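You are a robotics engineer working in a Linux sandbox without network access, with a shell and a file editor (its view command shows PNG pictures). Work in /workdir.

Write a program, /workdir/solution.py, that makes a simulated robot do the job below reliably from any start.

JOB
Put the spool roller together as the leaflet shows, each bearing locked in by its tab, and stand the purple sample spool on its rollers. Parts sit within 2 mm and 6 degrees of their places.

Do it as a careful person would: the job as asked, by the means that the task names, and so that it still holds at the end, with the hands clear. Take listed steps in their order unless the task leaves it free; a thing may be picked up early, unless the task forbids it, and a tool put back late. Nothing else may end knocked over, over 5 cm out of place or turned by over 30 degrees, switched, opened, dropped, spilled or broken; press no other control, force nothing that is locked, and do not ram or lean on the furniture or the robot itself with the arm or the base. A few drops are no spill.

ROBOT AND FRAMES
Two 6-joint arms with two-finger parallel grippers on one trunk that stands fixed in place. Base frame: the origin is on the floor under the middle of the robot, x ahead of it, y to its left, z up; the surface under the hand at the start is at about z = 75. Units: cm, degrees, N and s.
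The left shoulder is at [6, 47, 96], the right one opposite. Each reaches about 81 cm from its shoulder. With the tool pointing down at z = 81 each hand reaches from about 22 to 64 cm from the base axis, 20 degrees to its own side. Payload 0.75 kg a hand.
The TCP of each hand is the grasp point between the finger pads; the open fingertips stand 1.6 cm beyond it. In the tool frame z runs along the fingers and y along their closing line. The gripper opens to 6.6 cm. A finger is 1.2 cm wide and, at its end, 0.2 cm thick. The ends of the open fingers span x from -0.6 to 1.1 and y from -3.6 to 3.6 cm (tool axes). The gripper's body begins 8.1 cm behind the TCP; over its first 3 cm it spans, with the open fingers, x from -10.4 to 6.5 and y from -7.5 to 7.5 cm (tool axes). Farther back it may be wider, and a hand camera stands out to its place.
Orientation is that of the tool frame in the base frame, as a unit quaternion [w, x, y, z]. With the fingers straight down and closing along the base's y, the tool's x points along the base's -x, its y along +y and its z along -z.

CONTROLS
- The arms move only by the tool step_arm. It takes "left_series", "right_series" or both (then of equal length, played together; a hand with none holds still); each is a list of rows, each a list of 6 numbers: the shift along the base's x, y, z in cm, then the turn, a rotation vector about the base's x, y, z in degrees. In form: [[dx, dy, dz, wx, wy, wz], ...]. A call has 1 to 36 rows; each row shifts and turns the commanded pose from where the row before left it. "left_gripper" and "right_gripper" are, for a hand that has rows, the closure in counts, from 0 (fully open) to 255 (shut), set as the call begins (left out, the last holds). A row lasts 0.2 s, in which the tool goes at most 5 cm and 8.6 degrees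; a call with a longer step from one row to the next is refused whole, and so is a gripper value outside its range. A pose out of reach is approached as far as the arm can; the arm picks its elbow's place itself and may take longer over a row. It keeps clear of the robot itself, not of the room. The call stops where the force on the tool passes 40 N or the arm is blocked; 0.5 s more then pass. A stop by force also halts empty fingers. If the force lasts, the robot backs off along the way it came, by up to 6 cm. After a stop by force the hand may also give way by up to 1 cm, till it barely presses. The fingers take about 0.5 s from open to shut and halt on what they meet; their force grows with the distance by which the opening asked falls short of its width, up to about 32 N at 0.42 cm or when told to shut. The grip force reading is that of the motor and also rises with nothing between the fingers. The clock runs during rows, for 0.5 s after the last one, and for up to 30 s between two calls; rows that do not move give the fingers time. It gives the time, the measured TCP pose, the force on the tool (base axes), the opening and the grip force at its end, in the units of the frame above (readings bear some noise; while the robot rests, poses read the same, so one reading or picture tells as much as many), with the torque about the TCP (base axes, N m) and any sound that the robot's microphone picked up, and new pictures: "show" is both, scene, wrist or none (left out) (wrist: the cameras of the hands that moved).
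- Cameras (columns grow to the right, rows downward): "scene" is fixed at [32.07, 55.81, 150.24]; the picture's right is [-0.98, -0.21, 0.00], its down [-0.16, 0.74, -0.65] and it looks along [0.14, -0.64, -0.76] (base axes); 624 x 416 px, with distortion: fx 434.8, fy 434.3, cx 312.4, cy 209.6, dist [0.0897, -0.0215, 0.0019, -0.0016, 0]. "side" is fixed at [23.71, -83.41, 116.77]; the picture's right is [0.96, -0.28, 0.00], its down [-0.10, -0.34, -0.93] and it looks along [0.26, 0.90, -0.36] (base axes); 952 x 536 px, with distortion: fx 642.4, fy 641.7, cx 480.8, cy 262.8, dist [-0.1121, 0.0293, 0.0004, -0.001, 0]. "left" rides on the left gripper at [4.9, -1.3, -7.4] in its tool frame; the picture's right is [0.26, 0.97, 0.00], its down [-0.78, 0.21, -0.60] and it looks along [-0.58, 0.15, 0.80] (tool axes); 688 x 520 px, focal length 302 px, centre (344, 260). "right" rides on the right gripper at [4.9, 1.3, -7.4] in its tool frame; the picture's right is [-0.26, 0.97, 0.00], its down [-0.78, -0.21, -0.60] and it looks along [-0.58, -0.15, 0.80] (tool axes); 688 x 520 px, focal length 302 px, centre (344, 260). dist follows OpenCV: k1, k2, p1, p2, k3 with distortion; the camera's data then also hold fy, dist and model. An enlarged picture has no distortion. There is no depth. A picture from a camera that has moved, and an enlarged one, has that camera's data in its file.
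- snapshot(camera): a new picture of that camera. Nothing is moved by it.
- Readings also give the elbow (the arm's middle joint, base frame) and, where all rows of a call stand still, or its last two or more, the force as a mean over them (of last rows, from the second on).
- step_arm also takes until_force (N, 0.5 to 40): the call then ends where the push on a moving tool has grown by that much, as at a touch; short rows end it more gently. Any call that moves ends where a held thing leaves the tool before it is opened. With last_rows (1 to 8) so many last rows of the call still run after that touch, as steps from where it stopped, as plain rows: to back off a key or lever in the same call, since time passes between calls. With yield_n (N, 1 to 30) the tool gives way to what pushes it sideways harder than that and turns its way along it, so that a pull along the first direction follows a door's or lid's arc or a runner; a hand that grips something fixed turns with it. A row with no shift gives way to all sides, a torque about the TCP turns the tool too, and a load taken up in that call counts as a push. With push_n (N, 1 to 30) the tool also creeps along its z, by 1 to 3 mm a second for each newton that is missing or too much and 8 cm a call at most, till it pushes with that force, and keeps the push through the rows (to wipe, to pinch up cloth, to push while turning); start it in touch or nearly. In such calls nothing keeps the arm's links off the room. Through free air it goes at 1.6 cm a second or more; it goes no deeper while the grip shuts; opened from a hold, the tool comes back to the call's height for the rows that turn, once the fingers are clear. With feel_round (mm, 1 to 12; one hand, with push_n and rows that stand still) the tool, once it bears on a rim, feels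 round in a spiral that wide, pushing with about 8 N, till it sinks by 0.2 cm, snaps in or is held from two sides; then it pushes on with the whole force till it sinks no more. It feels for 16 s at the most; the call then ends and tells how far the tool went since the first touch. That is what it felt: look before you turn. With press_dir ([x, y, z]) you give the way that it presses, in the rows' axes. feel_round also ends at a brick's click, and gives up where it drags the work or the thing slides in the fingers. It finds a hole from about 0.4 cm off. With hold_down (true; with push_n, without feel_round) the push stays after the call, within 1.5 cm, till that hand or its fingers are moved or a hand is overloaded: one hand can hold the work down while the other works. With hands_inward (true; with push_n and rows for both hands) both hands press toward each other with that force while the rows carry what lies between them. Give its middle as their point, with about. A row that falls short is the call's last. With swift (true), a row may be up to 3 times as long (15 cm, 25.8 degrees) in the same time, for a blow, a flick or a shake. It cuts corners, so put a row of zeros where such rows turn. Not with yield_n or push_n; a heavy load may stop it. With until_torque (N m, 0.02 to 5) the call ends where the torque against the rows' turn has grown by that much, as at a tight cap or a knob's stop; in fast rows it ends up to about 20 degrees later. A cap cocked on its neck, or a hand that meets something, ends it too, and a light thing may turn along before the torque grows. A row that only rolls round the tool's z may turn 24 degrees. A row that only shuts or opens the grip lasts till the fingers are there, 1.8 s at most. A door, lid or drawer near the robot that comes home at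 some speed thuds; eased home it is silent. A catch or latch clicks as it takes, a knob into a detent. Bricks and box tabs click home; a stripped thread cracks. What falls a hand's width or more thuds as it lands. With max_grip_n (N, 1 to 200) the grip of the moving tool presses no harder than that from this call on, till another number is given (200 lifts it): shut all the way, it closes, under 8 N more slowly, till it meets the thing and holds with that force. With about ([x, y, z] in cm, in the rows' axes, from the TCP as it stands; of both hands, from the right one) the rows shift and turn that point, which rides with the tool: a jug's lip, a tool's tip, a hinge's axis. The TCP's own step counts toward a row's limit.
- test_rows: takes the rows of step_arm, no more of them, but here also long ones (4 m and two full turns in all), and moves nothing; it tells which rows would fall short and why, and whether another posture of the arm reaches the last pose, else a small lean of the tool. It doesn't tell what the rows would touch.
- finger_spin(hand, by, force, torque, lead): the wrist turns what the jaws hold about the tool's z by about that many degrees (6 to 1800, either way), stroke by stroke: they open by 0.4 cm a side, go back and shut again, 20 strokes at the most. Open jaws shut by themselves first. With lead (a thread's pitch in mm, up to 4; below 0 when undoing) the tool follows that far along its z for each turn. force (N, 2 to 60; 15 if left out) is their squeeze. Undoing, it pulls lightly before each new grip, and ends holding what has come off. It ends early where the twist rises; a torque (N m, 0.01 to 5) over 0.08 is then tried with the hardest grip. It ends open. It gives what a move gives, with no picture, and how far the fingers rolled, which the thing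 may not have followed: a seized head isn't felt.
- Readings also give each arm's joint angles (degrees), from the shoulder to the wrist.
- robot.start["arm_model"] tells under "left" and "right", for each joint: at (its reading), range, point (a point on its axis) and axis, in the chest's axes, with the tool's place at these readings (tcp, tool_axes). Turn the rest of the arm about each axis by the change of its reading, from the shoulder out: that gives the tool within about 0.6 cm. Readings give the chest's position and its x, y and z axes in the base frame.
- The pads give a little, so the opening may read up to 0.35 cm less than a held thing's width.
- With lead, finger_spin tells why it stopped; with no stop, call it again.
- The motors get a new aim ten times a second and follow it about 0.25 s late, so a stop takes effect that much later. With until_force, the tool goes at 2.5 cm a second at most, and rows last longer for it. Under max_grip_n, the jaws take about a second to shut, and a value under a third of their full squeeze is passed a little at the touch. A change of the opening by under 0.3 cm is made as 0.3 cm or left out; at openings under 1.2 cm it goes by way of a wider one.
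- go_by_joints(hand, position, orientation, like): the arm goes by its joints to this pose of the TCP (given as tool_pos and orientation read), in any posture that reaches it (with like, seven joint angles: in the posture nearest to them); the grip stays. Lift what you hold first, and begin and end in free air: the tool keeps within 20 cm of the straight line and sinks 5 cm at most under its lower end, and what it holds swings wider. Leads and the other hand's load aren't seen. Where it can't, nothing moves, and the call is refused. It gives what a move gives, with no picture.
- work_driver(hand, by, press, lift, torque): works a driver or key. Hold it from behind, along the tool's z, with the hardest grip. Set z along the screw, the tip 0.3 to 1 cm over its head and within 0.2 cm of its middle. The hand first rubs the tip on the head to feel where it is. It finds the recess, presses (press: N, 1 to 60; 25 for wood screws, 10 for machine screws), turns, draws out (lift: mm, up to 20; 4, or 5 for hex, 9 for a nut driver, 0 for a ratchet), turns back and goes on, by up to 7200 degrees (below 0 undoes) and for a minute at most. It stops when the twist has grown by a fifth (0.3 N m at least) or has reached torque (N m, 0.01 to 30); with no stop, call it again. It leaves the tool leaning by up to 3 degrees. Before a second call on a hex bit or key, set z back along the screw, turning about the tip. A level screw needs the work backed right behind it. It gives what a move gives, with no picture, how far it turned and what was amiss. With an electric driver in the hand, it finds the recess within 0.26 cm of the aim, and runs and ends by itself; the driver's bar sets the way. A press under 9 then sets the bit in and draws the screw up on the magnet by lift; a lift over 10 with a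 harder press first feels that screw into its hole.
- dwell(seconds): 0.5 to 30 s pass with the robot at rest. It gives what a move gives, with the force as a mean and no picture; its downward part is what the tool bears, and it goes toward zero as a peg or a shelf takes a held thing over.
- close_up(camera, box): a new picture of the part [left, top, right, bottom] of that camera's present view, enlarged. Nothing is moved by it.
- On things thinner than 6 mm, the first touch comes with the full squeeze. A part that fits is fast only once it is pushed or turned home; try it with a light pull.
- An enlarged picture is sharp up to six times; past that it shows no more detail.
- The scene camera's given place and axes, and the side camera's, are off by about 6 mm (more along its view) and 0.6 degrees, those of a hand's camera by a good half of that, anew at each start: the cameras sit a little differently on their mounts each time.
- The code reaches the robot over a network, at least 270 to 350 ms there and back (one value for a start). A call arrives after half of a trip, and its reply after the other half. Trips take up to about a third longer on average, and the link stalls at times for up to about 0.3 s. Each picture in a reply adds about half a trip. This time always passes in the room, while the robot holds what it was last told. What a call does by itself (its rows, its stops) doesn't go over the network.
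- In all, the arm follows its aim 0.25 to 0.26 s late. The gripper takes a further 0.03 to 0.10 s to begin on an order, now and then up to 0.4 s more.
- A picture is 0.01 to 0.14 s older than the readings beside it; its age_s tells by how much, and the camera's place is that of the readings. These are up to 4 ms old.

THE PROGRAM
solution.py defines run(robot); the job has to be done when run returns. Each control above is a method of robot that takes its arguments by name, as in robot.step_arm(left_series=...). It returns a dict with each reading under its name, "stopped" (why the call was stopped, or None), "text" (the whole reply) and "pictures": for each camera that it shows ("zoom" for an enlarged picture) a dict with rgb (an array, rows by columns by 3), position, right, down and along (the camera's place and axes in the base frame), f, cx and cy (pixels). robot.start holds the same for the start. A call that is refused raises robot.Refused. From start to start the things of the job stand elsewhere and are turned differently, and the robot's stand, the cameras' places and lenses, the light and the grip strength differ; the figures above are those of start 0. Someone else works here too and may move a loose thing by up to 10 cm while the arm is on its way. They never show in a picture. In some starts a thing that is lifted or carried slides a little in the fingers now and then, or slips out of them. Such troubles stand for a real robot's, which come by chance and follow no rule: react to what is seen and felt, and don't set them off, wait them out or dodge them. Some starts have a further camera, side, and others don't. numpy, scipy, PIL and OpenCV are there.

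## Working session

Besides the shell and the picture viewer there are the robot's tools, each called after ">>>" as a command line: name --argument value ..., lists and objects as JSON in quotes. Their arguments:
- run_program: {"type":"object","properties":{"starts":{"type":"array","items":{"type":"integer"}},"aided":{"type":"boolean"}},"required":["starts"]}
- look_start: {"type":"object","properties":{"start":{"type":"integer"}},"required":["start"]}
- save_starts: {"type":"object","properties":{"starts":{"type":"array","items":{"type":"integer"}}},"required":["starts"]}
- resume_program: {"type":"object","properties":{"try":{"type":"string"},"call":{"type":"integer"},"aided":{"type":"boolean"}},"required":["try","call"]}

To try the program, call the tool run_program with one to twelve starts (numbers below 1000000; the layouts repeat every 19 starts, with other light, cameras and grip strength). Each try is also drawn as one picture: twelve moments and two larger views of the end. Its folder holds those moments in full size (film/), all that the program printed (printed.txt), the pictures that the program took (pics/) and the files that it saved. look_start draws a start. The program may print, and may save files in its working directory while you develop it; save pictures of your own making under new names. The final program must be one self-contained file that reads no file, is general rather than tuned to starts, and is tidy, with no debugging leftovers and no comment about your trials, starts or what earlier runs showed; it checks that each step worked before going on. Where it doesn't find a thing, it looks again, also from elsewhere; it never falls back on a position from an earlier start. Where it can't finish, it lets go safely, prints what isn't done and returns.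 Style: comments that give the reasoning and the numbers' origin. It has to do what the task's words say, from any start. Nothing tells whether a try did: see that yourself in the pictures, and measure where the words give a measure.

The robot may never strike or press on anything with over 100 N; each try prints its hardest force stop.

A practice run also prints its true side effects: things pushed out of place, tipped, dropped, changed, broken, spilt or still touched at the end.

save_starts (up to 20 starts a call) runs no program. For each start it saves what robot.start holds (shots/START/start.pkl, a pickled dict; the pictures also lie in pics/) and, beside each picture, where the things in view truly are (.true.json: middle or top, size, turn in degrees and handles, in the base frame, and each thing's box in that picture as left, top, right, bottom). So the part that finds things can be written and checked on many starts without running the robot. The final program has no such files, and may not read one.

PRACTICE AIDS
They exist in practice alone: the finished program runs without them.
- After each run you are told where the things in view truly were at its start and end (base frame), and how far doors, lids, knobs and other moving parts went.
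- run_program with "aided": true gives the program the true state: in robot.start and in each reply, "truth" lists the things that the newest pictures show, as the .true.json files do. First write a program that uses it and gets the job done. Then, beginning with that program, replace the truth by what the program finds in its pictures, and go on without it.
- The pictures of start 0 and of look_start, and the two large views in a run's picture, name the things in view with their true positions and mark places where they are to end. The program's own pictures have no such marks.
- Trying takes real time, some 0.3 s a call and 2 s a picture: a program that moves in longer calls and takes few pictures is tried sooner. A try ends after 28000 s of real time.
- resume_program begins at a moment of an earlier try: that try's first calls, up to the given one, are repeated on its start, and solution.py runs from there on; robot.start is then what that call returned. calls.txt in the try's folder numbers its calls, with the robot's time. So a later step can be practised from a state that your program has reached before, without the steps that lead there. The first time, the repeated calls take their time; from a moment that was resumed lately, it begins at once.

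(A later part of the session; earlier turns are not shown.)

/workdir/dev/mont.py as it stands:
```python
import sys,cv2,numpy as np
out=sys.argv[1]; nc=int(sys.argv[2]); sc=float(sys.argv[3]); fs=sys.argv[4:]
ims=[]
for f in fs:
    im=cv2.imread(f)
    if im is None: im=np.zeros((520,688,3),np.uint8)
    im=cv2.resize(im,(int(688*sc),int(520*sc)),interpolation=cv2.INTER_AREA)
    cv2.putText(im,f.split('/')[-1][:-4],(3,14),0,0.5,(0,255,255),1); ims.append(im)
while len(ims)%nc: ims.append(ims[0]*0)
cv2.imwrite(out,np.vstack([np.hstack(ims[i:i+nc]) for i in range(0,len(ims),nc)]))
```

```bash
cd /workdir/dev; cat chaos.py; echo -----; cat dev.py | head -120; echo ----; cat quiet.py full.py ld.py fn.sh
```

```text
CH=dict(done=set(),p={BASE:.15,FRAME:.5,ROLLER:.35,BEARING:.25,TAB:.35,GUIDE:.9,SPOOL:.8})
_follow=Arm.follow
def _cf(arm,path,speed=2.5,*a,**k):
    if arm.held and speed==3.0 and arm.held not in CH['done'] and 'rng' in CH:
        CH['done'].add(arm.held); rng=CH['rng']
        if rng.random()<CH['p'][arm.held.kind]:
            n=1+int(len(path)*rng.random()**1.3); _follow(arm,path[:n],speed,*a,**k)
            print('CHAOS drop',arm.robot.n,arm.name,arm.held.kind.name,n,len(path),carry(arm.tool@arm.hold,arm.held.shape.centre))
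            arm.grip(min(OPEN,arm.grasp.gap+.4)); arm.grip(0); raise Stopped('chaos: the held thing left the tool')
    return _follow(arm,path,speed,*a,**k)
Arm.follow=_cf
def _abort(b,n): pass
_rec=Job.recover
def _r(b,n):
    NF[0]=min(NF[0],0)
    if b.robot.t>4200: raise KeyboardInterrupt('dev abort')
    return _rec(b,n)
Job.recover=_r
wrap(Hands,'shove',lambda b,r,t: print('  shoved',t.centre,'up',t.T[2,:3]),lambda b,t: print(' SHOVE',b.robot.n,t.kind.name,t.centre,'up',t.T[2,:3]))
wrap(Bench,'find_again',lambda b,r,t: print('  FOUND',t.kind.name,t.centre,'up',t.T[2,:3],'yaw %.0f'%heading(t.T)))
def run(robot):
    CH['rng']=np.random.default_rng(int(abs(sum(robot.start['left_tool_pos'])*100+sum(robot.start['right_tool_pos'])*7000)))
    b=Job(Proxy(robot))
    finish(b,b.work)
-----
# ---- dev helpers
import traceback,os,sys
class Proxy:
    def __init__(s,robot): s.r=robot; s.start=robot.start; s.Refused=robot.Refused; s.n=0; s.t=0; s.pics=0
    def __getattr__(s,k):
        f=getattr(s.r,k)
        def g(**a):
            s.n+=1; r=f(**a); s.t=r.get('t',s.t); s.pics+=k in('snapshot','close_up')
            snd=[l for l in r.get('text','').split('\n') if any(w in l.lower() for w in ('click','sound','hear','thud','snap'))]
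            if snd and k=='step_arm': print('   SOUND',s.n,snd)
            if r.get('stopped'): print('   STOPPED',s.n,r['stopped'])
            for l in r.get('text','').split('\n'):
                if 'out of reach' in l: print('   SHORT',s.n,l[:170])
            return r
        return g
KINDS={k.name:k for k in PARTS}
NP=[0]; LAST={}; JOB=[]
def keep(name,pic,items=(),others=(),raw=False):
    NP[0]+=1; n=f'p{NP[0]:03d}_{name}'
    cv2.imwrite(n+'.jpg',draw(pic,items,others),[1,85])
    if raw: cv2.imwrite(n+'.png',pic.rgb[:,:,::-1]); pickle.dump(dict(f=pic.f,cx=pic.centre[0],cy=pic.centre[1],camera=pic.camera,fingers=[T for _,T in pic.fingers],T=[T for _,T in items]),open(n+'.pkl','wb'))
    return n
def places(b): return [b.foot]+[p for g in b.groups for p in g]
def checkpoint(b,name=''):
    ix=lambda t: b.things.index(t) if t in b.things else None
    pickle.dump(dict(n=b.robot.n,arms=[dict(errors=a.errors,aim=a.aim,sag=a.sag,esag=a.empty_sag,drawn=a.drawn_mount,skew=a.skew,held=ix(a.held),hold=a.hold,grasp=a.grasp and tuple(a.grasp),q=a.q,gap=a.gap) for a in b.arms],
        things=[(t.kind.name,t.T,t.seat) for t in b.things],trays=b.trays,places=[ix(p.thing) for p in places(b)]),open(f'cp_{b.robot.n}.pkl','wb'))
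    print('== CP',b.robot.n,name,'t %.0f cpu %.0f pics %d'%(b.robot.t,time.process_time(),b.robot.pics))
def restore(cls,robot,path):
    d=pickle.load(open(path,'rb')); robot.n=d['n']
    pics={a:dict(right=(1,0,0),down=(0,1,0),along=(0,0,1),position=(0,0,0)) for a in('left','right')}
    st=dict(robot.start,pictures=pics)
    for a,s in zip(('left','right'),d['arms']):
        for k,v in (('_orientation',(0,0,1,0)),('_tool_pos',(35,0,100)),('_finger_gap',s.get('gap',OPEN)),('_contact_force',(0,0,0))): st.setdefault(a+k,v)
    robot.start=st; b=cls(robot)
    b.things=[Thing(KINDS[k],T) for k,T,c in d['things']]; b.trays=d['trays']
    b.walls.append((CLUTTER, pose(at=(max(tray[0, 3] for tray in b.trays), 0, 0))))
    for t,x in zip(b.things,d['things']): t.seat=x[2]
    for p,i in zip(places(b),d.get('places',[])):
        if i is not None:
            p.thing=b.things[i]
    for a,s in zip(b.arms,d['arms']):
        a.drawn_mount=s['drawn']; a.skew=s.get('skew',np.zeros(3)); a.set_errors(s['errors']); a.aim=s['aim']; a.sag=s['sag']; a.empty_sag=s.get('esag',s['sag']); a.hold=s['hold']; a.held=None if s['held'] is None else b.things[s['held']]; a.q=s['q']
        a.grasp=s.get('grasp') and Grasp(*s['grasp'])
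    return b
def wrap(cls,name,after=None,before=None):
    f=getattr(cls,name)
    def g(self,*a,**k):
        if before: before(self,*a,**k)
        try: r=f(self,*a,**k)
        except Failed:
            if after and name in('see_hold','inspect'): after(self,'FAIL',*a,**k)
            raise
        if after: after(self,r,*a,**k)
        return r
    setattr(cls,name,g)
def _bf(pic,r,kind,starts,cov,others):
    if len(starts)==28: LAST['alt']=(round(r[2],2),round(pic.merit(kind,r,others),2)); return
    LAST['alt']=''; LAST.update(prev=LAST.get('share',0),pic=pic,kind=kind,shape=kind.shape,T=r[0],share=r[2],others=others,start=starts[-1])
wrap(Picture,'best_fit',_bf)
def last(name,raw=False):
    L=LAST; return 'sp %.2f sh %.2f vw %.2f col %.2f '%(L['pic'].spill(L['kind'],L['T'],L['others']),L['share'],L['pic'].in_view(L['shape'],L['T'],L['others']),L['pic'].coloured(L['kind'],L['T'],L['others']))+keep(name,L['pic'],[(L['shape'],L['T'])],L['others'],raw)
lean=lambda T: round(angle(T[:3,2],-UP))
wrap(Bench,'recognise',lambda b,r,arm,kind,*a: print('  recognise',arm.name,kind.name,'YES' if r else 'no',carry(LAST['T'],kind.shape.centre),last('rec_'+kind.name+('_y' if r else '_n'))))
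wrap(Bench,'scan',lambda b,r,arm,target,*a: print('  scan',arm.name,target,'t %.0f cpu %.0f'%(b.robot.t,time.process_time()),[k.name for k in b.missing()]))
wrap(Calibration,'solve',lambda c,r: print('  cal',c.views[-1][0].name,c.views[-1][2],'mis %.1f max %.1f'%(r[-1],r.max())))
wrap(Bench,'view',lambda b,r,arm,target,way,d: r or print('  no view',arm.name,target,way,d))
wrap(Bench,'look',lambda b,r,arm,thing,reach,picture=None: (picture is None) and print('  look',thing.kind.name,r,thing.centre,apart(thing.T,LAST['was']),last('look_'+thing.kind.name)),lambda b,arm,thing,*a: LAST.update(was=thing.T))
wrap(Bench,'find_again',None,lambda b,t: print('  FIND AGAIN',t.kind.name,t.centre))
wrap(Hands,'take',lambda b,r,p: print('  took gap %.2f'%p.arm.gap,'miss',apart(inv(p.arm.hold),p.grasp.pose)),lambda b,p: print(' take',b.robot.n,p.arm.name,p.thing.kind.name,'cost %.1f w %.2f gap %.2f lean'%(p.cost,p.grasp.width,p.grasp.gap),lean(p.thing.T@p.grasp.pose),p.thing.centre))
wrap(Hands,'see_hold',lambda b,r,arm: print('  hold',b.robot.n,r,apart(arm.hold,LAST['hold']),'raw',apart(inv(arm.tool)@LAST['T'],LAST['hold']),'lean',lean(arm.tool),LAST['alt'],last('hold')),lambda b,arm: LAST.update(hold=arm.hold))
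wrap(Hands,'drag',lambda b,r,base,goal: print('  dragged',base.centre,heading(base.T)),lambda b,base,goal: print(' drag',b.robot.n,base.centre,heading(base.T)))
wrap(Hands,'put_down',None,lambda b,arm,spots: print(' put_down',b.robot.n,arm.held.kind.name,spots[0][:3,3]))
wrap(Job,'see_assembly',lambda b,r,arm,*a: print('  assembly',b.robot.n,arm.name,bool(r),apart(b.base.T,LAST['base']),'z %.2f'%b.base.T[2,3],'whole %.2f'%LAST['prev'],last('asm')),lambda b,*a: LAST.update(base=b.base.T))
def _full(b,arm,place): return apart(inv(b.base.T@place.T)@arm.tool@arm.hold,np.eye(4))
CUR={}
wrap(Arm,'take_aim',None,lambda a: print('  take_aim',a.robot.n,a.name,'q',a.q,'slack',a.aim-a.q-a.droop(a.q),'sag',a.sag))
wrap(Arm,'grip',lambda a,r,gap: gap==0 and print('  shut %.2f'%a.gap))
wrap(Job,'seat',None,lambda b,*a: print('  seat',b.robot.n))
for _n in ('centre_in','end_in','tilt_in','cradle','corner_in'): wrap(Job,_n,lambda b,*a: CUR.clear(),(lambda n: lambda b,arm,place: (CUR.update(b=b,place=place),print(' ',n,b.robot.n)))(_n))
def _after(tag): return lambda arm,*a,**k: CUR and arm.held and print('    ',tag,arm.robot.n,_full(CUR['b'],arm,CUR['place']),'F',np.round(arm.force,1))
wrap(Arm,'glide',_after('glide')); wrap(Arm,'press',_after('press')); wrap(Job,'lean_on',lambda b,r,arm,*a: _after('lean ')(arm))
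wrap(Job,'recover',None,lambda b,n: (CUR.clear(),print('  recover',b.robot.n,[(round(a.gap,2),apart(inv(LAST['G'])@a.tool,np.eye(4))) for a in b.arms if a is LAST.get('taker')])))
wrap(Hands,'take',None,lambda b,p: LAST.update(G=p.thing.T@p.grasp.pose,taker=p.arm))
def _col(pic,r,kind,T,others=(),unseen=0.0):
    if unseen and sys._getframe(2).f_code.co_name=='take': print('  last look %.2f'%r,keep('lastlook',pic,[(kind.shape,T)],others))
wrap(Picture,'coloured',_col)
wrap(Job,'sits',lambda b,r,arm,place: print('  sits',b.robot.n,arm.name,place.kind.name,r,apart(inv(b.base.T@place.T)@LAST['T'],np.eye(4)),'out %.2f'%place.out if place.kind is BEARING else '',last('sits')))
_push=push
def push(ps,step,force):
    r=_push(ps,step,force); print('     push',step,force,'-> %.2f'%r,*[p.tip for p in ps],*[np.round(p.arm.force,1) for p in ps]); return r
wrap(Job,'next_step',lambda b,r: checkpoint(b,r and (r.__name__ if not hasattr(r,'func') else r.func.__name__+' '+(r.args[-1] if r.func.__name__=='inspect' else r.args[0][0]).kind.name)))
def finish(b,f):
    try: f()
    except BaseException: print(traceback.format_exc())
    NF[0]=-99; b.leave(); print('undone',dict(b.undone()))
    print('END t %.0f cpu %.0f calls %d pics %d'%(b.robot.t,time.process_time(),b.robot.n,b.robot.pics),'built',len(b.built()))
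NF=[0]
def _abort(b,n):
    NF[0]+=1
    if NF[0]>0 and (NF[0]>9 or n>6 or b.robot.t>4300): raise KeyboardInterrupt('dev abort')
wrap(Job,'recover',None,_abort)
_p2=print
def print(*a):
    _p2(*a)
    if a and a[0] in ('Trying again:','While drawing back:') and not isinstance(a[1],(Failed,Stopped)): _p2(traceback.format_exc())
wrap(Job,'straight_in',lambda b,r,arm,place: place.kind is GUIDE and CUR.clear(),lambda b,arm,place: (CUR.update(b=b,place=place),print('  straight_in',b.robot.n)))
def _lg(b,arm):
    if arm.held.kind is SPOOL and arm.held.centre[2]>0: CUR.update(b=b,place=b.places[-1]) if b.base else None
wrap(Hands,'let_go',lambda b,r,arm: CUR.clear(),_lg)
wrap(Arm,'grip',lambda a,r,gap: _after('open ')(a))
wrap(Arm,'find_skew',lambda a,r: print('  skew',a.name,np.round(a.skew,3).tolist(),np.round(a.drawn_mount[:3,3],3).tolist()))
----
_log=open('log.txt','a',buffering=1)
_print=print
def print(*a): _print(*a,file=_log)
def run(robot):
    b=Job(Proxy(robot))
    finish(b,b.work)
import sys,json,glob; sys.path.insert(0,'/workdir/dev')
exec(open('/workdir/dev/lib.py').read()); exec(open('/workdir/dev/dbg.py').read())
_src=open('/workdir/dev/dev.py').read(); exec(_src[:_src.index('def wrap')])
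START=pickle.load(open('/workdir/shots/0/start.pkl','rb'))
class R: start=START; n=0; Refused=KeyError
def load(run,cp): return restore(Job,R(),f'/workdir/runs/{run}/cp_{cp}.pkl')
def pic(arm,run,n,gap=None):
    p,=glob.glob(f'/workdir/runs/{run}/pics/{n}_*.json'); raw=json.load(open(p)); raw['rgb']=cv2.imread(p[:-4]+'png')[:,:,::-1].copy()
    arm.q=arm.solve(shifted(camera_pose(raw),arm.skew)@inv(arm.drawn_mount))
    if gap: arm.gap=gap
    return Picture(raw,arm.tool@arm.mount,arm.fingers()+arm.load(arm.tool))
def picno(run,n):
    k=sum(1 for l in open(f'/workdir/runs/{run}/calls.txt') if l.split()[0].isdigit() and int(l.split()[0])<=n and l.split()[-1] in('close_up','snapshot'))
    return sorted((f.split('/')[-1].split('_')[0] for f in glob.glob(f'/workdir/runs/{run}/pics/*.json') if '/000_' not in f),key=int)[k-1]
sh_ () 
{ 
    awk -v a="== CP $2 " -v b="== CP $3 " 'index($0,b)==1{exit} index($0,a)==1{f=1} f' $1/log.txt | sed 's/  */ /g; s/\[ /[/g' | cut -c1-175
}
```

```bash
cd /workdir/runs; grep -n "CHAOS\|Trying\|FOUND\|FIND AGAIN\|put_down\|== CP\|SHOVE" 049_start185/log.txt | sed 's/  */ /g; s/\[ /[/g' | cut -c1-150 | head -70
```

```text
1:== CP 0 get_ready t 0 cpu 1 pics 0
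55:== CP 97 place_base t 270 cpu 42 pics 53
62: put_down 110 base [42.83 -7.06 75. ]
66:Trying again: stopped in row 5 (right hand): the held thing left the tool; the commanded pose is now the measured one
68: FIND AGAIN base [42.87 -7.08 75.65]
71: FOUND base [42.76 -6.94 75.65] up [-0. 0.01 1. ] yaw 0
72:== CP 118 place_base t 311 cpu 44 pics 59
73:== CP 118 build_in frame t 311 cpu 44 pics 59
79:CHAOS drop 136 left frame 1 6 [46.11 5.02 80.7 ]
81:Trying again: chaos: the held thing left the tool
83: FIND AGAIN frame [46.19 4.94 77.9 ]
87: FOUND frame [46.13 4.79 77.56] up [-0.01 -0.98 0.19] yaw -5
88:== CP 145 build_in frame t 375 cpu 51 pics 65
91: FIND AGAIN frame [46.13 4.79 77.56]
95: FOUND frame [46.26 4.96 76.77] up [-0.01 -1. 0.03] yaw -5
97: FIND AGAIN frame [46.26 4.96 76.77]
100: FOUND frame [46.2 5.39 76.78] up [-0. -0.83 0.56] yaw -6
119:== CP 191 build_in frame t 493 cpu 65 pics 81
125:CHAOS drop 203 right frame 5 28 [47.07 -22.87 87.13]
128:Trying again: chaos: the held thing left the tool
130: FIND AGAIN frame [46.99 -22.91 77.9 ]
133: FOUND frame [46.77 -25.53 76.65] up [0. -1. 0.] yaw -179
134:== CP 209 build_in frame t 536 cpu 69 pics 86
140: put_down 223 frame [55.08 -11.57 76.94]
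161:Trying again: the base did not show where it had been
163:== CP 269 inspect frame t 688 cpu 79 pics 98
171: FIND AGAIN frame [41.64 -5.75 77.9 ]
203:Trying again: a frame is not to be found
205:== CP 351 build_in frame t 1002 cpu 184 pics 136
250:Trying again: not to be found: frame
252:== CP 438 build_in frame t 1344 cpu 332 pics 180
297:Trying again: not to be found: frame
299:== CP 525 build_in frame t 1667 cpu 466 pics 223
340: put_down 596 frame [55.07 -11.58 76.94]
341:CHAOS drop 597 right frame 4 27 [40.78 -25.35 85.88]
344:Trying again: chaos: the held thing left the tool
346: FIND AGAIN frame [40.84 -25.31 76.65]
349: FOUND frame [40.23 -24.76 76.65] up [-0. -1. -0.] yaw -114
350:== CP 603 build_in frame t 1892 cpu 541 pics 262
379:== CP 646 build_in roller t 1987 cpu 547 pics 271
397:== CP 674 build_in roller t 2052 cpu 551 pics 278
415:== CP 709 build_in bearing t 2129 cpu 556 pics 285
418: FIND AGAIN bearing [41.99 -29.05 76.49]
422: FOUND bearing [42.2 -33.06 76.55] up [0.15 0.28 -0.95] yaw -177
437:== CP 749 build_in bearing t 2228 cpu 568 pics 297
451:== CP 777 push_home bearing t 2287 cpu 575 pics 304
478:== CP 818 build_in bearing t 2362 cpu 583 pics 312
480: FIND AGAIN bearing [47.01 -28.83 76.27]
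484: FOUND bearing [47.04 -29.2 76.55] up [0. 0.29 0.96] yaw 1
500:== CP 860 build_in bearing t 2475 cpu 593 pics 324
513:== CP 886 push_home bearing t 2530 cpu 598 pics 331
542:== CP 942 build_in tab t 2664 cpu 610 pics 343
549:CHAOS drop 957 right tab 6 11 [45.57 -23.58 82.27]
551:Trying again: chaos: the held thing left the tool
553: FIND AGAIN tab [45.56 -23.58 77.2 ]
556: FOUND tab [49.54 -33.49 76.29] up [0.16 0.99 0.03] yaw -175
557:== CP 963 build_in tab t 2712 cpu 614 pics 348
563:CHAOS drop 977 left tab 5 12 [43.34 6.76 81.77]
565:Trying again: chaos: the held thing left the tool
567: FIND AGAIN tab [43.37 6.75 77.2 ]
570: FOUND tab [43.33 8.74 75.9 ] up [0.03 0.99 -0.1 ] yaw -168
571:== CP 983 build_in tab t 2756 cpu 618 pics 353
597:== CP 1026 build_in tab t 2838 cpu 622 pics 360
604: put_down 1040 tab [47. -24.53 77.92]
605:CHAOS drop 1041 right tab 11 11 [46.96 -26.35 79.38]
607:Trying again: chaos: the held thing left the tool
609: FIND AGAIN tab [46.73 -26.3 75.84]
672:Trying again: a tab is not to be found
674:== CP 1132 build_in tab t 3079 cpu 690 pics 427
681: put_down 1146 tab [45.2 -26.04 75.53]
```

```bash
cd /workdir/runs; sed -n 134,215p 049_start185/log.txt | sed 's/  */ /g; s/\[ /[/g' | cut -c1-170; sed -n 299,341p 049_start185/log.txt | sed 's/  */ /g; s/\[ /[/g' | cut -c1-170 | tail -14
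```

```text
== CP 209 build_in frame t 536 cpu 69 pics 86
 look frame True [46.82 -25.55 76.66] [0.05 -0.02 0.01 -0.01 -0. -0.02] sp 0.02 sh 0.95 vw 1.00 col 0.98 p039_look_frame
 take 212 right frame cost 8.3 w 5.00 gap 5.90 lean 25 [46.82 -25.55 76.66]
 last look 0.98 p040_lastlook
 shut 4.93
 took gap 4.93 miss [-0.01 0.04 0. 0. 0. -0.03]
 put_down 223 frame [55.08 -11.57 76.94]
 hold 225 True [-0.02 -0. -0.03 -0.18 0.03 -0.03] raw [-0.03 -0. -0.02 -0.19 0.04 -0.03] lean 25 sp 0.00 sh 0.97 vw 0.97 col 1.00 p041_hold
 look frame True [52.62 -11.51 76.26] [-0.02 0.04 -0.06 -0.17 0.29 0.04] sp 0.01 sh 0.98 vw 1.00 col 1.00 p042_look_frame
 look frame True [52.61 -11.53 76.25] [-0.01 -0.02 -0.01 0.02 0.1 -0.04] sp 0.02 sh 0.94 vw 1.00 col 0.96 p043_look_frame
 take 237 right frame cost 14.4 w 5.17 gap 5.57 lean 30 [52.61 -11.53 76.25]
 last look 0.95 p044_lastlook
 shut 5.09
 took gap 5.09 miss [0. -0.08 -0.08 -0.16 0. 0. ]
 hold 249 True [0.07 0.02 0.09 -0.3 -0.62 0.12] raw [0.07 0.02 0.08 -0.31 -0.64 0.12] lean 60 sp 0.00 sh 0.85 vw 0.65 col 0.98 p045_hold
 assembly 251 right True [0.05 0.02 0.01 0.11 -0.04 -0.03] z 75.01 whole 0.91 sp 0.04 sh 0.91 vw 0.32 col 0.76 p046_asm
 end_in 252
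 glide 254 [-0.59 -0.02 1.51 0.1 5. 0.08] F [0.7 0.4 1. ]
 glide 255 [-0.48 0.03 1.07 -0.01 4.75 0.03] F [-1.9 -0.3 1.7]
 lean 256 [0. -0.06 1. -0.02 5.13 -0.31] F [-3.6 0. 1. ]
 lean 257 [0.26 -0.09 0.93 0.17 4.22 -0.36] F [-0.8 0.4 2.1]
 lean 258 [0.26 -0.09 0.68 0.09 1.58 -0.84] F [4.1 3.6 -2.6]
 lean 259 [0.2 -0.33 0.17 -0.3 0.29 -0.55] F [1.7 2.9 1.8]
 seat 259
 glide 260 [0.23 -0.38 0.02 0. -0.23 -0.47] F [-2.2 -1.7 1.8]
 assembly 266 right False [0. 0. 0. 0. 0. 0.] z 75.01 whole 0.91 sp 0.67 sh 0.28 vw 0.87 col 0.85 p047_asm
 assembly 269 left True [-0.49 -2.69 -0.02 -0.24 -0.03 -0.17] z 74.99 whole 0.91 sp 0.82 sh 0.92 vw 0.58 col 0.98 p048_asm
Trying again: the base did not show where it had been
 recover 269 [(5.9, array([-7.16, 24.44, -33.1 , -46.83, -0.52, 173.74]))]
== CP 269 inspect frame t 688 cpu 79 pics 98
 assembly 272 left True [-0.02 -0.09 -0. 0.05 0.06 0.11] z 74.99 whole 0.84 sp 0.62 sh 0.87 vw 0.42 col 1.00 p049_asm
 sits 273 left frame False [-0.02 0.01 0.44 1.95 2.09 -1.59] sp 0.12 sh 0.16 vw 0.93 col 0.03 p050_sits
 assembly 275 left True [0.03 0.09 -0. 0.27 -0.2 0.13] z 74.99 whole 0.88 sp 0.54 sh 0.95 vw 0.62 col 1.00 p051_asm
 sits 276 left frame False [-0.04 -0.11 0.47 0.48 6.68 -3.23] sp 0.00 sh 0.17 vw 0.98 col 0.00 p052_sits
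 assembly 278 left True [-0.04 -0.03 -0. -0.08 0.57 -0.36] z 74.98 whole 0.81 sp 0.68 sh 0.85 vw 0.61 col 0.92 p053_asm
 sits 279 left frame False [-0.06 -0.1 0.56 4.62 -6.29 4.27] sp 0.01 sh 0.24 vw 0.94 col 0.00 p054_sits
 look frame False [41.64 -5.75 77.9 ] [0. 0. 0. 0. 0. 0.] sp 0.00 sh 0.25 vw 0.98 col 0.00 p055_look_frame
 FIND AGAIN frame [41.64 -5.75 77.9 ]
 scan right [41.64 -5.75 76. ] t 733 cpu 90 ['frame']
 recognise right frame no [41.47 -13.86 78.6 ] sp 0.43 sh 0.60 vw 0.76 col 1.00 p056_rec_frame_n
 recognise right frame no [41.48 -13.86 78.58] sp 0.43 sh 0.60 vw 0.76 col 0.99 p057_rec_frame_n
 scan right [41.64 -5.75 76. ] t 746 cpu 101 ['frame']
 recognise left frame no [41.56 -14.2 77.94] sp 0.00 sh 0.88 vw 0.81 col 1.00 p058_rec_frame_n
 scan left [48.01 0.61 76. ] t 774 cpu 102 ['frame']
 scan left [40.07 0.61 76. ] t 780 cpu 103 ['frame']
 scan right [40.07 -12.12 76. ] t 794 cpu 108 ['frame']
 scan right [48.01 -12.12 76. ] t 802 cpu 115 ['frame']
 scan left [48.01 0.61 76. ] t 820 cpu 116 ['frame']
 scan left [40.07 0.61 76. ] t 824 cpu 116 ['frame']
 scan right [40.07 -12.12 76. ] t 835 cpu 122 ['frame']
 scan right [48.01 -12.12 76. ] t 844 cpu 129 ['frame']
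 scan left [60.12 1.9 76. ] t 867 cpu 129 ['frame']
 scan left [49.3 12.73 76. ] t 872 cpu 129 ['frame']
 scan left [40.07 12.73 76. ] t 876 cpu 129 ['frame']
 scan left [40.07 1.9 76. ] t 878 cpu 130 ['frame']
 scan right [40.07 -13.41 76. ] t 891 cpu 136 ['frame']
 recognise right frame no [41.49 -14.39 78.05] sp 0.00 sh 0.94 vw 0.75 col 1.00 p059_rec_frame_n
 recognise right frame no [41.49 -14.33 78.03] sp 0.00 sh 0.92 vw 0.69 col 1.00 p060_rec_frame_n
 scan right [40.07 -24.23 76. ] t 901 cpu 144 ['frame']
 scan right [49.3 -24.23 76. ] t 914 cpu 152 ['frame']
 scan right [60.12 -13.41 76. ] t 928 cpu 159 ['frame']
 scan left [60.12 1.9 76. ] t 952 cpu 159 ['frame']
 scan left [49.3 12.73 76. ] t 955 cpu 159 ['frame']
 scan left [40.07 12.73 76. ] t 959 cpu 159 ['frame']
 scan left [40.07 1.9 76. ] t 962 cpu 159 ['frame']
 scan right [40.07 -13.41 76. ] t 973 cpu 165 ['frame']
 scan right [40.07 -24.23 76. ] t 982 cpu 170 ['frame']
 scan right [49.3 -24.23 76. ] t 990 cpu 178 ['frame']
 scan right [60.12 -13.41 76. ] t 1002 cpu 184 ['frame']
Trying again: a frame is not to be found
 recover 351 [(6.13, array([12.06, -4.26, -13.9 , 0.35, -6.99, -81.03]))]
== CP 351 build_in frame t 1002 cpu 184 pics 136
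 recognise right frame no [43.67 -45.18 76.88] sp 0.17 sh 0.63 vw 0.62 col 0.80 p061_rec_frame_n
 scan right [47.29 -43.95 76.4 ] t 1015 cpu 188 ['frame']
 scan right [47.05 -31.95 76.4 ] t 1023 cpu 196 ['frame']
 scan left [48.27 26.7 76.4 ] t 1037 cpu 196 ['frame']
 scan left [47.13 14.75 76.4 ] t 1040 cpu 196 ['frame']
 scan right [47.07 -32.95 76.4 ] t 1043 cpu 204 ['frame']
 recognise right frame no [43.92 -46.19 76.88] sp 0.35 sh 0.41 vw 0.64 col 0.98 p062_rec_frame_n
 recognise right frame no [43.71 -46.03 76.53] sp 0.37 sh 0.59 vw 0.65 col 0.90 p063_rec_frame_n
 scan right [47.31 -44.95 76.4 ] t 1054 cpu 211 ['frame']
 scan left [47.22 15.75 76.4 ] t 1064 cpu 211 ['frame']
 scan left [48.37 27.69 76.4 ] t 1826 cpu 529 ['frame']
 SOUND 577 ['heard: thud']
 recognise right frame no [41.52 -14.32 78. ] sp 0.03 sh 0.89 vw 0.69 col 1.00 p077_rec_frame_n
 scan right [37.57 -8.58 75.4 ] t 1834 cpu 531 ['frame']
 scan right [55.57 -8.58 75.4 ] t 1843 cpu 532 ['frame']
 recognise right frame YES [40.67 -25.31 77.3 ] sp 0.04 sh 0.94 vw 0.94 col 1.00 p078_rec_frame_y
 scan right [38.07 -32.95 76.4 ] t 1849 cpu 534 []
 look frame True [40.73 -25.29 77.22] [0.06 0.02 -0.08 0.02 -0. -0.06] sp 0.00 sh 0.98 vw 0.95 col 1.00 p079_look_frame
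 take 587 right frame cost 7.0 w 5.00 gap 5.90 lean 30 [40.73 -25.29 77.22]
 last look 0.98 p080_lastlook
 shut 4.93
 took gap 4.93 miss [-0.04 -0.04 0. 0. 0. 0.2 ]
 put_down 596 frame [55.07 -11.58 76.94]
CHAOS drop 597 right frame 4 27 [40.78 -25.35 85.88]
```

```bash
cd /workdir/runs; grep -n "put_down\|Trying\|recover" 049_start194/log.txt | sed 's/  */ /g; s/\[ /[/g' | cut -c1-150 | head -14; for s in 186 191 184 192; do echo "--- $s"; awk '/CHAOS drop .* spool/{f=1} f' 049_start$s/log.txt | grep -v "^  scan" | sed 's/  */ /g; s/\[ /[/g' | cut -c1-150 | head -22; done
```

```text
72: put_down 124 base [42.46 -7.56 75. ]
83:Trying again: chaos: the held thing left the tool
84: recover 153 [(0.0, array([-2.9 , 9.83, -4.14, -1.09, 0.04, 3.07]))]
111: put_down 202 frame [55.51 -9.04 76.94]
178:Trying again: a frame is not to be found
179: recover 331 [(6.17, array([-14.42, 0.25, -9.74, 14.03, 17.9 , 102.73]))]
239:Trying again: a frame is not to be found
240: recover 418 [(6.28, array([-20.68, -17.38, -4.17, 28.13, -18.78, 154.3 ]))]
294:Trying again: a frame is not to be found
295: recover 497 [(6.36, array([-20.72, -17.2 , -4.43, 27.93, -18.31, 154.56]))]
354:Trying again: a frame is not to be found
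355: recover 581 [(6.4, array([-20.47, -17.31, -4.28, 28.45, -18.54, 154.17]))]
423:Trying again: a frame is not to be found
424: recover 674 [(6.4, array([-20.64, -17.16, -4.25, 28.12, -18.56, 154.03]))]
--- 186
CHAOS drop 959 right spool 20 25 [37.42 -14.12 91.47]
 shut 0.00
Trying again: chaos: the held thing left the tool
 recover 961 [(0.0, array([-1.52, 30.38, -9.66, 0.16, -0.04, 3. ]))]
 FIND AGAIN spool [37.46 -14.11 82.9 ]
 recognise right spool YES [35.9 -27.08 78.47] sp 0.00 sh 0.92 vw 0.97 col 1.00 p192_rec_spool_y
 FOUND spool [35.88 -27.56 77.94] up [0. 1. -0.05] yaw 1
== CP 967 build_in spool t 2114 cpu 244 pics 274
 take_aim 967 right q [64.89 52.69 34.47 -31.72 117.02 -94.42] slack [0.44 0.36 0.72 0.42 -0.37 0.46] sag [-0.3 -0.56 0.84 0.09 -0.58 -0.11]
 look spool False [35.88 -27.56 77.94] [0. 0. 0. 0. 0. 0.] sp 0.00 sh 0.96 vw 0.80 col 0.00 p193_look_spool
 FIND AGAIN spool [35.88 -27.56 77.94]
 recognise right spool YES [35.88 -27.07 78.43] sp 0.00 sh 0.95 vw 0.97 col 0.94 p194_rec_spool_y
 FOUND spool [35.71 -27.47 77.94] up [0. 1. -0.05] yaw 0
 look spool False [35.71 -27.47 77.94] [0. 0. 0. 0. 0. 0.] sp 0.00 sh 0.93 vw 0.80 col 0.00 p195_look_spool
 FIND AGAIN spool [35.71 -27.47 77.94]
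Trying again: a spool is not to be found
 recover 1042 [(6.55, array([-12.74, 14.65, -7.21, -33.42, -31.71, 161.95]))]
== CP 1042 build_in spool t 2286 cpu 257 pics 312
Trying again: not to be found: spool
 recover 1126 [(6.55, array([-10.15, 5.3 , -7.59, 18.95, 38.32, -147.34]))]
== CP 1126 build_in spool t 2486 cpu 264 pics 352
Trying again: not to be found: spool
--- 191
CHAOS drop 971 right spool 21 25 [44.56 2.05 91.9 ]
 shut 0.00
Trying again: chaos: the held thing left the tool
 recover 973 [(0.0, array([5.55, -32.92, -8.55, -0.61, 1.03, 0.66]))]
 FIND AGAIN spool [44.81 2.3 82.9 ]
Trying again: a spool is not to be found
 recover 1037 [(6.6, array([12.64, -25.2 , 1.21, 25.29, -3.02, -91.8 ]))]
== CP 1037 build_in spool t 2409 cpu 236 pics 302
 recognise left spool no [44.76 25.66 78.43] sp 0.00 sh 0.98 vw 0.57 col 0.82 p191_rec_spool_n
 recognise left spool no [44.74 25.66 78.45] sp 0.00 sh 0.96 vw 0.54 col 1.00 p192_rec_spool_n
Trying again: not to be found: spool
 recover 1125 [(6.6, array([12.85, -7.99, 0.45, 28.31, -37.71, -98.7 ]))]
== CP 1125 build_in spool t 2622 cpu 244 pics 344
Trying again: not to be found: spool
 recover 1210 [(6.6, array([12.81, -7.91, 0.41, 28.19, -37.44, -98.48]))]
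== CP 1210 build_in spool t 2834 cpu 253 pics 384
Trying again: not to be found: spool
 recover 1295 [(6.6, array([12.79, -8.03, 0.47, 27.95, -37.42, -98.55]))]
== CP 1295 build_in spool t 3047 cpu 262 pics 424
 take_aim 1295 left q [0.92 28.08 67.15 11.62 80.9 102.3 ] slack [-0.23 0.83 -0.69 0.26 0.15 -0.26] sag [-0.22 -0.22 -0.25 0.01 0.48 -0.2 ]
Trying again: not to be found: spool
 recover 1381 [(6.6, array([12.77, -7.99, 0.36, 28.02, -37.71, -98.5 ]))]
--- 184
CHAOS drop 859 right spool 18 26 [48.24 -11.59 90.86]
 shut 0.00
Trying again: chaos: the held thing left the tool
 recover 861 [(0.0, array([2.35, 27.17, -8.96, 26.79, -6.58, -123.54]))]
 FIND AGAIN spool [48.45 -11.52 82. ]
 no view right [66.93 -3.86 76. ] [0.07 0.42 0.91] 30
 no view left [66.93 -3.86 76. ] [0.04 -0.42 0.91] 30
Trying again: a spool is not to be found
 recover 918 [(6.6, array([-9.21, 22.52, -10.61, -39.42, -25.03, 94.68]))]
== CP 918 build_in spool t 1994 cpu 164 pics 241
 take_aim 918 left q [28.09 -23.33 118.42 -1.04 82.6 25.45] slack [-0.19 -0.5 0.54 -0.1 -0. -0.41] sag [0.01 0.45 -0.35 0.04 0.1 -0. ]
Trying again: not to be found: spool
 recover 1003 [(6.6, array([-6.24, 8.22, -11.42, -9.87, -12.84, 78.08]))]
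== CP 1003 build_in spool t 2186 cpu 168 pics 281
 recognise right spool YES [60.59 -3.55 77.43] sp 0.00 sh 0.97 vw 0.75 col 0.95 p158_rec_spool_y
 look spool True [60.6 -3.6 77.5] [0.08 0.02 0. -0.11 -0.05 9. ] sp 0.00 sh 0.98 vw 0.75 col 0.93 p159_look_spool
 take 1035 right spool cost 17.5 w 4.00 gap 5.40 lean 40 [60.6 -3.6 77.5]
 last look 0.80 p160_lastlook
 shut 3.83
 took gap 3.85 miss [0.08 0.07 -0.01 0.01 0. 0.13]
CHAOS drop 1045 right spool 13 20 [47.29 1.58 89.99]
 shut 0.00
--- 192
CHAOS drop 871 right spool 22 26 [47.9 -9.49 91.23]
 shut 0.00
Trying again: chaos: the held thing left the tool
 recover 873 [(0.0, array([2.64, 35.04, -10.25, -0.68, 0.44, -1.51]))]
 FIND AGAIN spool [47.88 -9.5 82.9 ]
 no view right [66.36 -1.84 76. ] [0.06 0.42 0.91] 30
 no view left [66.36 -1.84 76. ] [0.04 -0.42 0.91] 30
Trying again: a spool is not to be found
 recover 936 [(6.61, array([-6.93, 33.22, -5.38, -27.11, -22.54, 159.27]))]
== CP 936 build_in spool t 2046 cpu 176 pics 245
 take_aim 936 right q [43.41 51.84 36.05 -34.2 77.42 -148.3 ] slack [0.19 0.51 0.1 -0.23 -0.22 0.48] sag [0.22 -0.34 0.51 0.12 -0.18 0.4 ]
Trying again: not to be found: spool
 recover 1021 [(6.61, array([-11.66, 7.81, -5.47, 6.92, -37.47, 172.33]))]
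== CP 1021 build_in spool t 2234 cpu 184 pics 285
 take_aim 1021 right q [18.02 47.04 38.55 -25.3 93.09 -163.64] slack [-0.22 0.91 -0.48 -0.08 -0.1 -0.06] sag [-0.09 0.27 -0.46 0.08 0.1 0. ]
 recognise left spool no [51.12 -3.21 78.32] sp 0.21 sh 0.34 vw 0.44 col 0.90 p156_rec_spool_n
Trying again: not to be found: spool
 recover 1106 [(6.61, array([-11.71, 7.77, -5.28, 6.91, -37.15, 172.69]))]
== CP 1106 build_in spool t 2420 cpu 192 pics 326
Trying again: not to be found: spool
 recover 1189 [(6.61, array([-11.76, 7.78, -5.29, 7.08, -37. , 172.6 ]))]
== CP 1189 build_in spool t 2606 cpu 200 pics 366
```

```bash
cd /workdir/runs; awk '/CHAOS drop .* guide/{f=1} f' 049_start190/log.txt | grep -v "^  scan" | sed 's/  */ /g; s/\[ /[/g' | cut -c1-170 | grep -v "^ glide" | head -60
```

```text
CHAOS drop 804 left guide 3 26 [47.67 30.97 85.35]
 shut 0.00
Trying again: chaos: the held thing left the tool
 recover 806 [(0.0, array([2.15, -0.07, -7.71, 0.67, -0.02, 0.35]))]
 FIND AGAIN guide [47.88 30.93 77.7 ]
 recognise left guide YES [47.8 31.02 77.81] sp 0.00 sh 0.95 vw 0.91 col 0.93 p143_rec_guide_y
 FOUND guide [47.81 30.97 77.71] up [0. 0. 1.] yaw 1
== CP 810 build_in guide t 1734 cpu 147 pics 201
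 look guide True [47.81 30.96 77.7 ] [-0.01 -0.01 -0.01 -0.04 0.08 0.1 ] sp 0.00 sh 0.94 vw 0.85 col 0.88 p144_look_guide
 take 813 left guide cost 2.0 w 1.00 gap 1.90 lean 15 [47.81 30.96 77.7 ]
 last look 0.93 p145_lastlook
 shut 0.96
 took gap 0.96 miss [0. 0.04 -0.11 0.17 0. 0. ]
 hold 823 True [-0.07 -0.03 0.03 0.4 -1.48 0.74] raw [-0.06 -0.03 0. 0.4 -1.49 0.75] lean 15 sp 0.00 sh 0.88 vw 0.87 col 0.93 p146_hold
 assembly 825 left True [0.05 -0.25 -0.02 0.04 -0.44 -0.36] z 74.99 whole 0.91 sp 0.56 sh 0.68 vw 0.38 col 1.00 p147_asm
 straight_in 826
 press 832 [0.04 -0.2 1. -0.83 -0.26 -0.03] F [0. 0.7 7.7]
 press 836 [0.26 -0.08 1.03 -0.59 -0.49 -0.01] F [-1.1 -0.3 7. ]
 press 844 [0.27 0.05 1. -0.68 -0.33 0.62] F [1.6 -2.4 9.4]
 press 848 [-0.16 -0.1 1.01 -0.69 -0.38 0.13] F [0.2 0.1 7.2]
 hold 850 True [0.01 0.01 -0.02 -0.16 -0. -0.26] raw [0.02 0.01 -0.04 -0.16 -0.01 -0.26] lean 14 sp 0.01 sh 0.89 vw 0.87 col 0.93 p148_hold
 assembly 852 left True [0.01 0.18 -0.01 -0.2 0.04 -0.05] z 74.98 whole 0.90 sp 0.58 sh 0.92 vw 0.45 col 1.00 p149_asm
 press 861 [0.15 -0.59 1.03 -0.94 -0.78 -0.14] F [2.7 -2.9 7.8]
 press 869 [0.05 0. 1.04 -0.43 -0.45 -0.1 ] F [-0.7 0.8 6. ]
 press 875 [-0.01 -0.27 1.01 -0.85 -0.22 -0.11] F [-0.9 1.5 7.3]
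 press 881 [0.14 -0.01 1.02 -0.67 -0.24 -0.28] F [3.1 -4. 9.2]
 hold 883 True [0.08 0.01 -0.1 -1.28 -1.65 -1.82] raw [0.19 -0.02 -0.34 -1.31 -1.72 -1.85] lean 14 sp 0.00 sh 0.89 vw 0.83 col 0.90 p150_hold
 assembly 885 left True [-0.03 -0.01 0. 0.01 0.05 0.02] z 74.98 whole 0.90 sp 0.68 sh 0.90 vw 0.44 col 1.00 p151_asm
 press 890 [0.12 0.17 1.34 -0.66 -0.37 -0.19] F [0.3 -1.2 6.2]
 press 898 [-0.08 -0.1 1.35 -0.85 -0.48 0.14] F [2.4 -3.9 7. ]
 press 902 [-0.03 -0.41 1.33 -0.87 -0.79 0.25] F [3.9 -4.2 7.9]
 press 908 [0.09 -0.52 1.33 -0.78 -0.57 0.01] F [0.1 0. 7.5]
 hold 910 True [0.06 -0.01 -0.1 -0.04 0.16 0.07] raw [0.1 -0.01 -0.19 -0.05 0.13 0.07] lean 12 sp 0.00 sh 0.88 vw 0.83 col 0.92 p152_hold
 assembly 912 left True [0.02 0.01 0. 0.04 -0.02 0.04] z 74.98 whole 0.91 sp 0.60 sh 0.91 vw 0.46 col 1.00 p153_asm
 press 919 [0.42 -0.42 1.42 -1.28 -0.46 0. ] F [2.8 -3.2 9.6]
 press 927 [0.19 -0.25 1.42 -0.81 -0.62 -0.01] F [0.4 -0.3 6.9]
 press 935 [0.41 -0.09 1.43 -1.1 -0.46 0.07] F [1.4 -2.3 8.9]
 press 939 [0.46 -0.03 1.43 -1.27 -0.78 0.08] F [2.3 -3.7 7.4]
 hold 941 True [0.02 -0. -0.06 -0.03 -0.03 -0.03] raw [0.04 -0.01 -0.11 -0.03 -0.04 -0.03] lean 13 sp 0.00 sh 0.85 vw 0.83 col 0.88 p154_hold
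 assembly 943 left True [-0.01 -0.01 -0. 0.02 0.07 0.03] z 74.98 whole 0.87 sp 0.57 sh 0.87 vw 0.43 col 0.97 p155_asm
 press 952 [0.03 0.07 1.45 -1.01 -0.38 0.03] F [0.3 -2.3 7.7]
 press 960 [-0.2 -0.1 1.46 -0.96 -0.59 0.2 ] F [3. -2.2 7.4]
 press 966 [-0.31 -0.27 1.48 -0.49 -0.3 -0.13] F [-0.8 1.6 6. ]
 press 970 [-0.1 -0.47 1.46 -1.05 -0.5 0.22] F [-0.5 -0.9 7.2]
 hold 972 True [0.02 -0. -0.04 -0.04 0.02 0. ] raw [0.03 -0. -0.07 -0.04 0.02 0. ] lean 13 sp 0.00 sh 0.86 vw 0.83 col 0.88 p156_hold
 assembly 974 left True [0.07 -0.17 0. 0.17 -0.15 -0.04] z 74.98 whole 0.89 sp 0.50 sh 0.71 vw 0.38 col 0.97 p157_asm
 press 979 [0.22 -0.4 1.51 -0.95 -0.47 0.3 ] F [-0.2 -0.2 6.9]
 press 983 [0.22 -0.24 1.48 -0.94 -0.52 -0.03] F [1.6 -1.4 5.9]
Trying again: the guide does not go in
 recover 983 [(0.96, array([32.93, 10.16, -9.94, -42.85, -0.17, -171.18]))]
== CP 984 build_in guide t 2047 cpu 157 pics 216
 hold 986 True [0.01 -0. -0.02 -0. -0.01 -0.04] raw [0.02 -0. -0.03 -0. -0.02 -0.05] lean 13 sp 0.00 sh 0.85 vw 0.83 col 0.90 p158_hold
 assembly 988 left True [-0.07 0.16 0. -0.08 0.16 0.11] z 74.99 whole 0.90 sp 0.60 sh 0.88 vw 0.41 col 0.97 p159_asm
 straight_in 989
 press 993 [0.25 -0.4 1.51 -1.19 -0.63 0.22] F [2.6 -2.6 6.7]
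 press 1001 [0.09 -0.32 1.51 -1.28 -0.73 -0.03] F [3.2 -3.9 8.8]
 press 1009 [0.4 -0.02 1.51 -1. -0.63 0.29] F [4.4 -6.2 6. ]
 press 1015 [0.1 -0.12 1.52 -0.79 -0.57 0.04] F [2.3 -3.7 7.2]
 hold 1017 True [0.01 0. -0.01 -0.02 0.06 0.02] raw [0.01 0. -0.02 -0.02 0.05 0.02] lean 12 sp 0.00 sh 0.84 vw 0.85 col 0.88 p160_hold
 assembly 1019 left True [0.01 -0.01 -0. -0.07 -0.05 -0.06] z 74.98 whole 0.91 sp 0.47 sh 0.82 vw 0.40 col 1.00 p161_asm
```

```bash
cd /workdir/runs/049_start190; python3 ../../dev/mont.py /tmp/m.png 3 0.7 p143* p145* p146* p147* p149* p152*; grep -n "CHAOS\|Trying" log.txt | cut -c1-120 | head -30
```

```text
84:CHAOS drop 168 left frame 2 5 [46.46  6.81 80.41]
86:Trying again: chaos: the held thing left the tool
103:Trying again: stopped in row 6 (right hand): the held thing left the tool; the commanded pose is now the measured on
155:CHAOS drop 277 right frame 5 28 [ 47.19 -17.74  87.05]
158:Trying again: chaos: the held thing left the tool
451:CHAOS drop 804 left guide 3 26 [47.67 30.97 85.35]
453:Trying again: chaos: the held thing left the tool
566:Trying again: the guide does not go in
661:Trying again: the guide does not go in
773:Trying again: the guide does not go in
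867:Trying again: the guide does not go in
967:Trying again: the guide does not go in
971:Trying again: the left arm is held back
```

View /tmp/m.png

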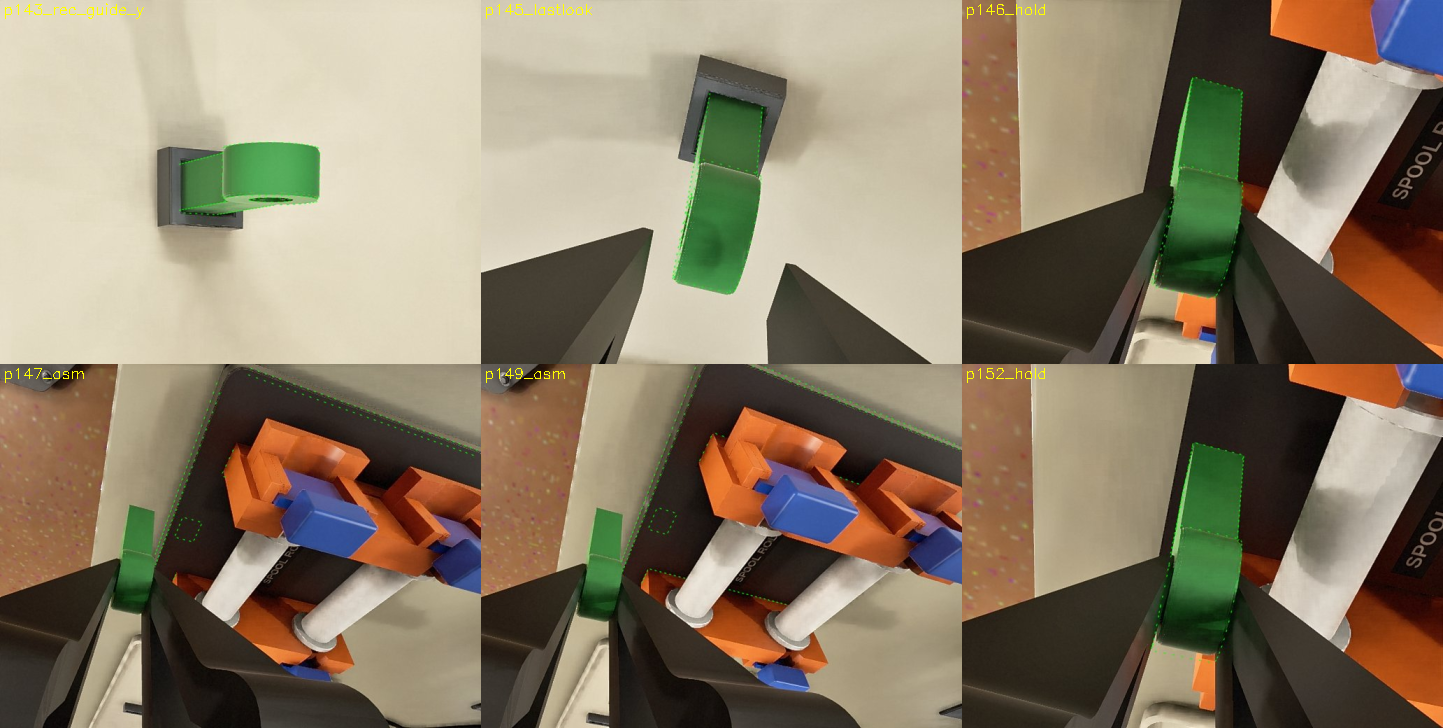

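```bash
cd /workdir/runs/049_start190; grep -n "base\|assembly" log.txt | sed 's/  */ /g; s/\[ /[/g' | cut -c1-170 | head -30; head -c 600 printed.txt; ls ../../shots | head -30 | tr '\n' ' '
```

```text
7: scan left [42. 14. 78.] t 40 cpu 1 ['frame', 'spool', 'base', 'tab', 'guide', 'roller', 'bearing']
9: scan right [42. -18. 78.] t 46 cpu 2 ['spool', 'base', 'tab', 'guide', 'roller', 'bearing']
35: scan right [45.8 -39.13 76.4 ] t 204 cpu 14 ['base', 'tab', 'guide', 'roller', 'bearing']
48: scan right [46.54 -27.16 76.4 ] t 214 cpu 32 ['base', 'tab', 'guide', 'roller', 'bearing']
53: scan left [47.73 30.82 76.4 ] t 241 cpu 42 ['base', 'bearing']
56: scan left [47.91 18.82 76.4 ] t 257 cpu 45 ['base']
57: recognise right base YES [53.26 -4.38 75.56] sp 0.59 sh 0.92 vw 1.00 col 1.00 p022_rec_base_y
59:== CP 101 place_base t 272 cpu 47 pics 57
61: look base True [53.28 -4.41 75.65] [0.02 0.02 0. -0.08 0.08 -0.02] sp 0.36 sh 0.96 vw 0.82 col 0.98 p023_look_base
62: take 105 right base cost 3.9 w 6.06 gap 6.60 lean 30 [53.28 -4.41 75.65]
66: put_down 113 base [45.57 -4.18 75. ]
68: look base True [45.68 -3.99 75.65] [0.01 0.09 -0.11 -0.4 0.11 0.22] sp 0.27 sh 0.97 vw 0.88 col 0.96 p026_look_base
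69: look base True [45.67 -3.99 75.66] [-0.01 -0.01 0. 0.03 0.05 -0.03] sp 0.04 sh 0.98 vw 0.82 col 0.85 p027_look_base
70: take 126 right base cost 4.4 w 6.06 gap 6.60 lean 0 [45.67 -3.99 75.66]
74: put_down 139 base [43.69 -2.68 75. ]
76: look base True [43.76 -2.62 75.65] [-0.06 -0.12 -0.17 -0.7 0.35 -0.01] sp 0.00 sh 0.98 vw 0.81 col 0.98 p030_look_base
99: assembly 192 right True [-0.02 -0.01 -0.02 -0.08 -0.07 0.05] z 74.98 whole 0.98 sp 0.52 sh 0.97 vw 0.37 col 0.80 p037_asm
117: assembly 220 right True [-0. 0.01 0.02 0.19 0.16 -0.03] z 75.00 whole 1.00 sp 0.54 sh 1.00 vw 0.49 col 0.97 p043_asm
135: assembly 245 right True [-0.01 -0.02 -0. -0.01 -0.03 0.09] z 75.00 whole 0.99 sp 0.57 sh 0.99 vw 0.50 col 0.94 p045_asm
147: assembly 262 right True [-0.49 0.1 0. -0.09 0.04 -0.23] z 75.00 whole 0.94 sp 0.52 sh 0.94 vw 0.72 col 1.00 p046_asm
172: assembly 300 right True [-0.03 0.01 0. -0.03 -0.12 0.13] z 75.01 whole 0.93 sp 0.77 sh 0.93 vw 0.50 col 0.91 p054_asm
182: assembly 315 right True [0. -0.29 -0.01 -0. 0.09 0.15] z 75.00 whole 0.93 sp 0.67 sh 0.92 vw 0.48 col 0.94 p055_asm
191: assembly 333 right True [-0. 0.06 0. -0.16 0.36 -0.02] z 75.01 whole 0.92 sp 0.00 sh 0.90 vw 0.55 col 0.94 p060_asm
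200: assembly 345 right True [0.06 -0.02 -0.02 -0.28 -0.59 -0.2 ] z 74.98 whole 0.86 sp 0.05 sh 0.91 vw 0.81 col 0.95 p061_asm
209: assembly 365 left True [-0.02 0.07 0.01 0.52 0.19 0.05] z 74.99 whole 0.79 sp 0.00 sh 0.93 vw 0.48 col 0.92 p066_asm
219: assembly 381 left True [-0.03 -0.08 -0.02 -0.39 0.52 -0.13] z 74.97 whole 0.80 sp 0.11 sh 0.80 vw 0.69 col 0.93 p067_asm
228: assembly 400 right True [-0.03 0.04 0.03 0.18 -0.22 0.36] z 75.00 whole 0.85 sp 0.00 sh 0.92 vw 0.64 col 0.80 p072_asm
232: assembly 412 right True [0.02 0.05 0.01 0.24 -0.01 -0.05] z 75.01 whole 0.89 sp 0.05 sh 0.96 vw 0.82 col 0.91 p073_asm
241: assembly 430 left True [0.02 -0.16 -0.02 -0.08 -0.01 -0.38] z 74.99 whole 0.82 sp 0.04 sh 0.92 vw 0.71 col 0.98 p078_asm
247: assembly 445 left True [0.33 -0.03 0. 0.03 0.01 -1.34] z 74.99 whole 0.87 sp 0.16 sh 0.94 vw 0.84 col 0.98 p079_asm
0 1 10 11 12 13 14 15 16 17 18 2 3 4 5 6 7 8 9 
```

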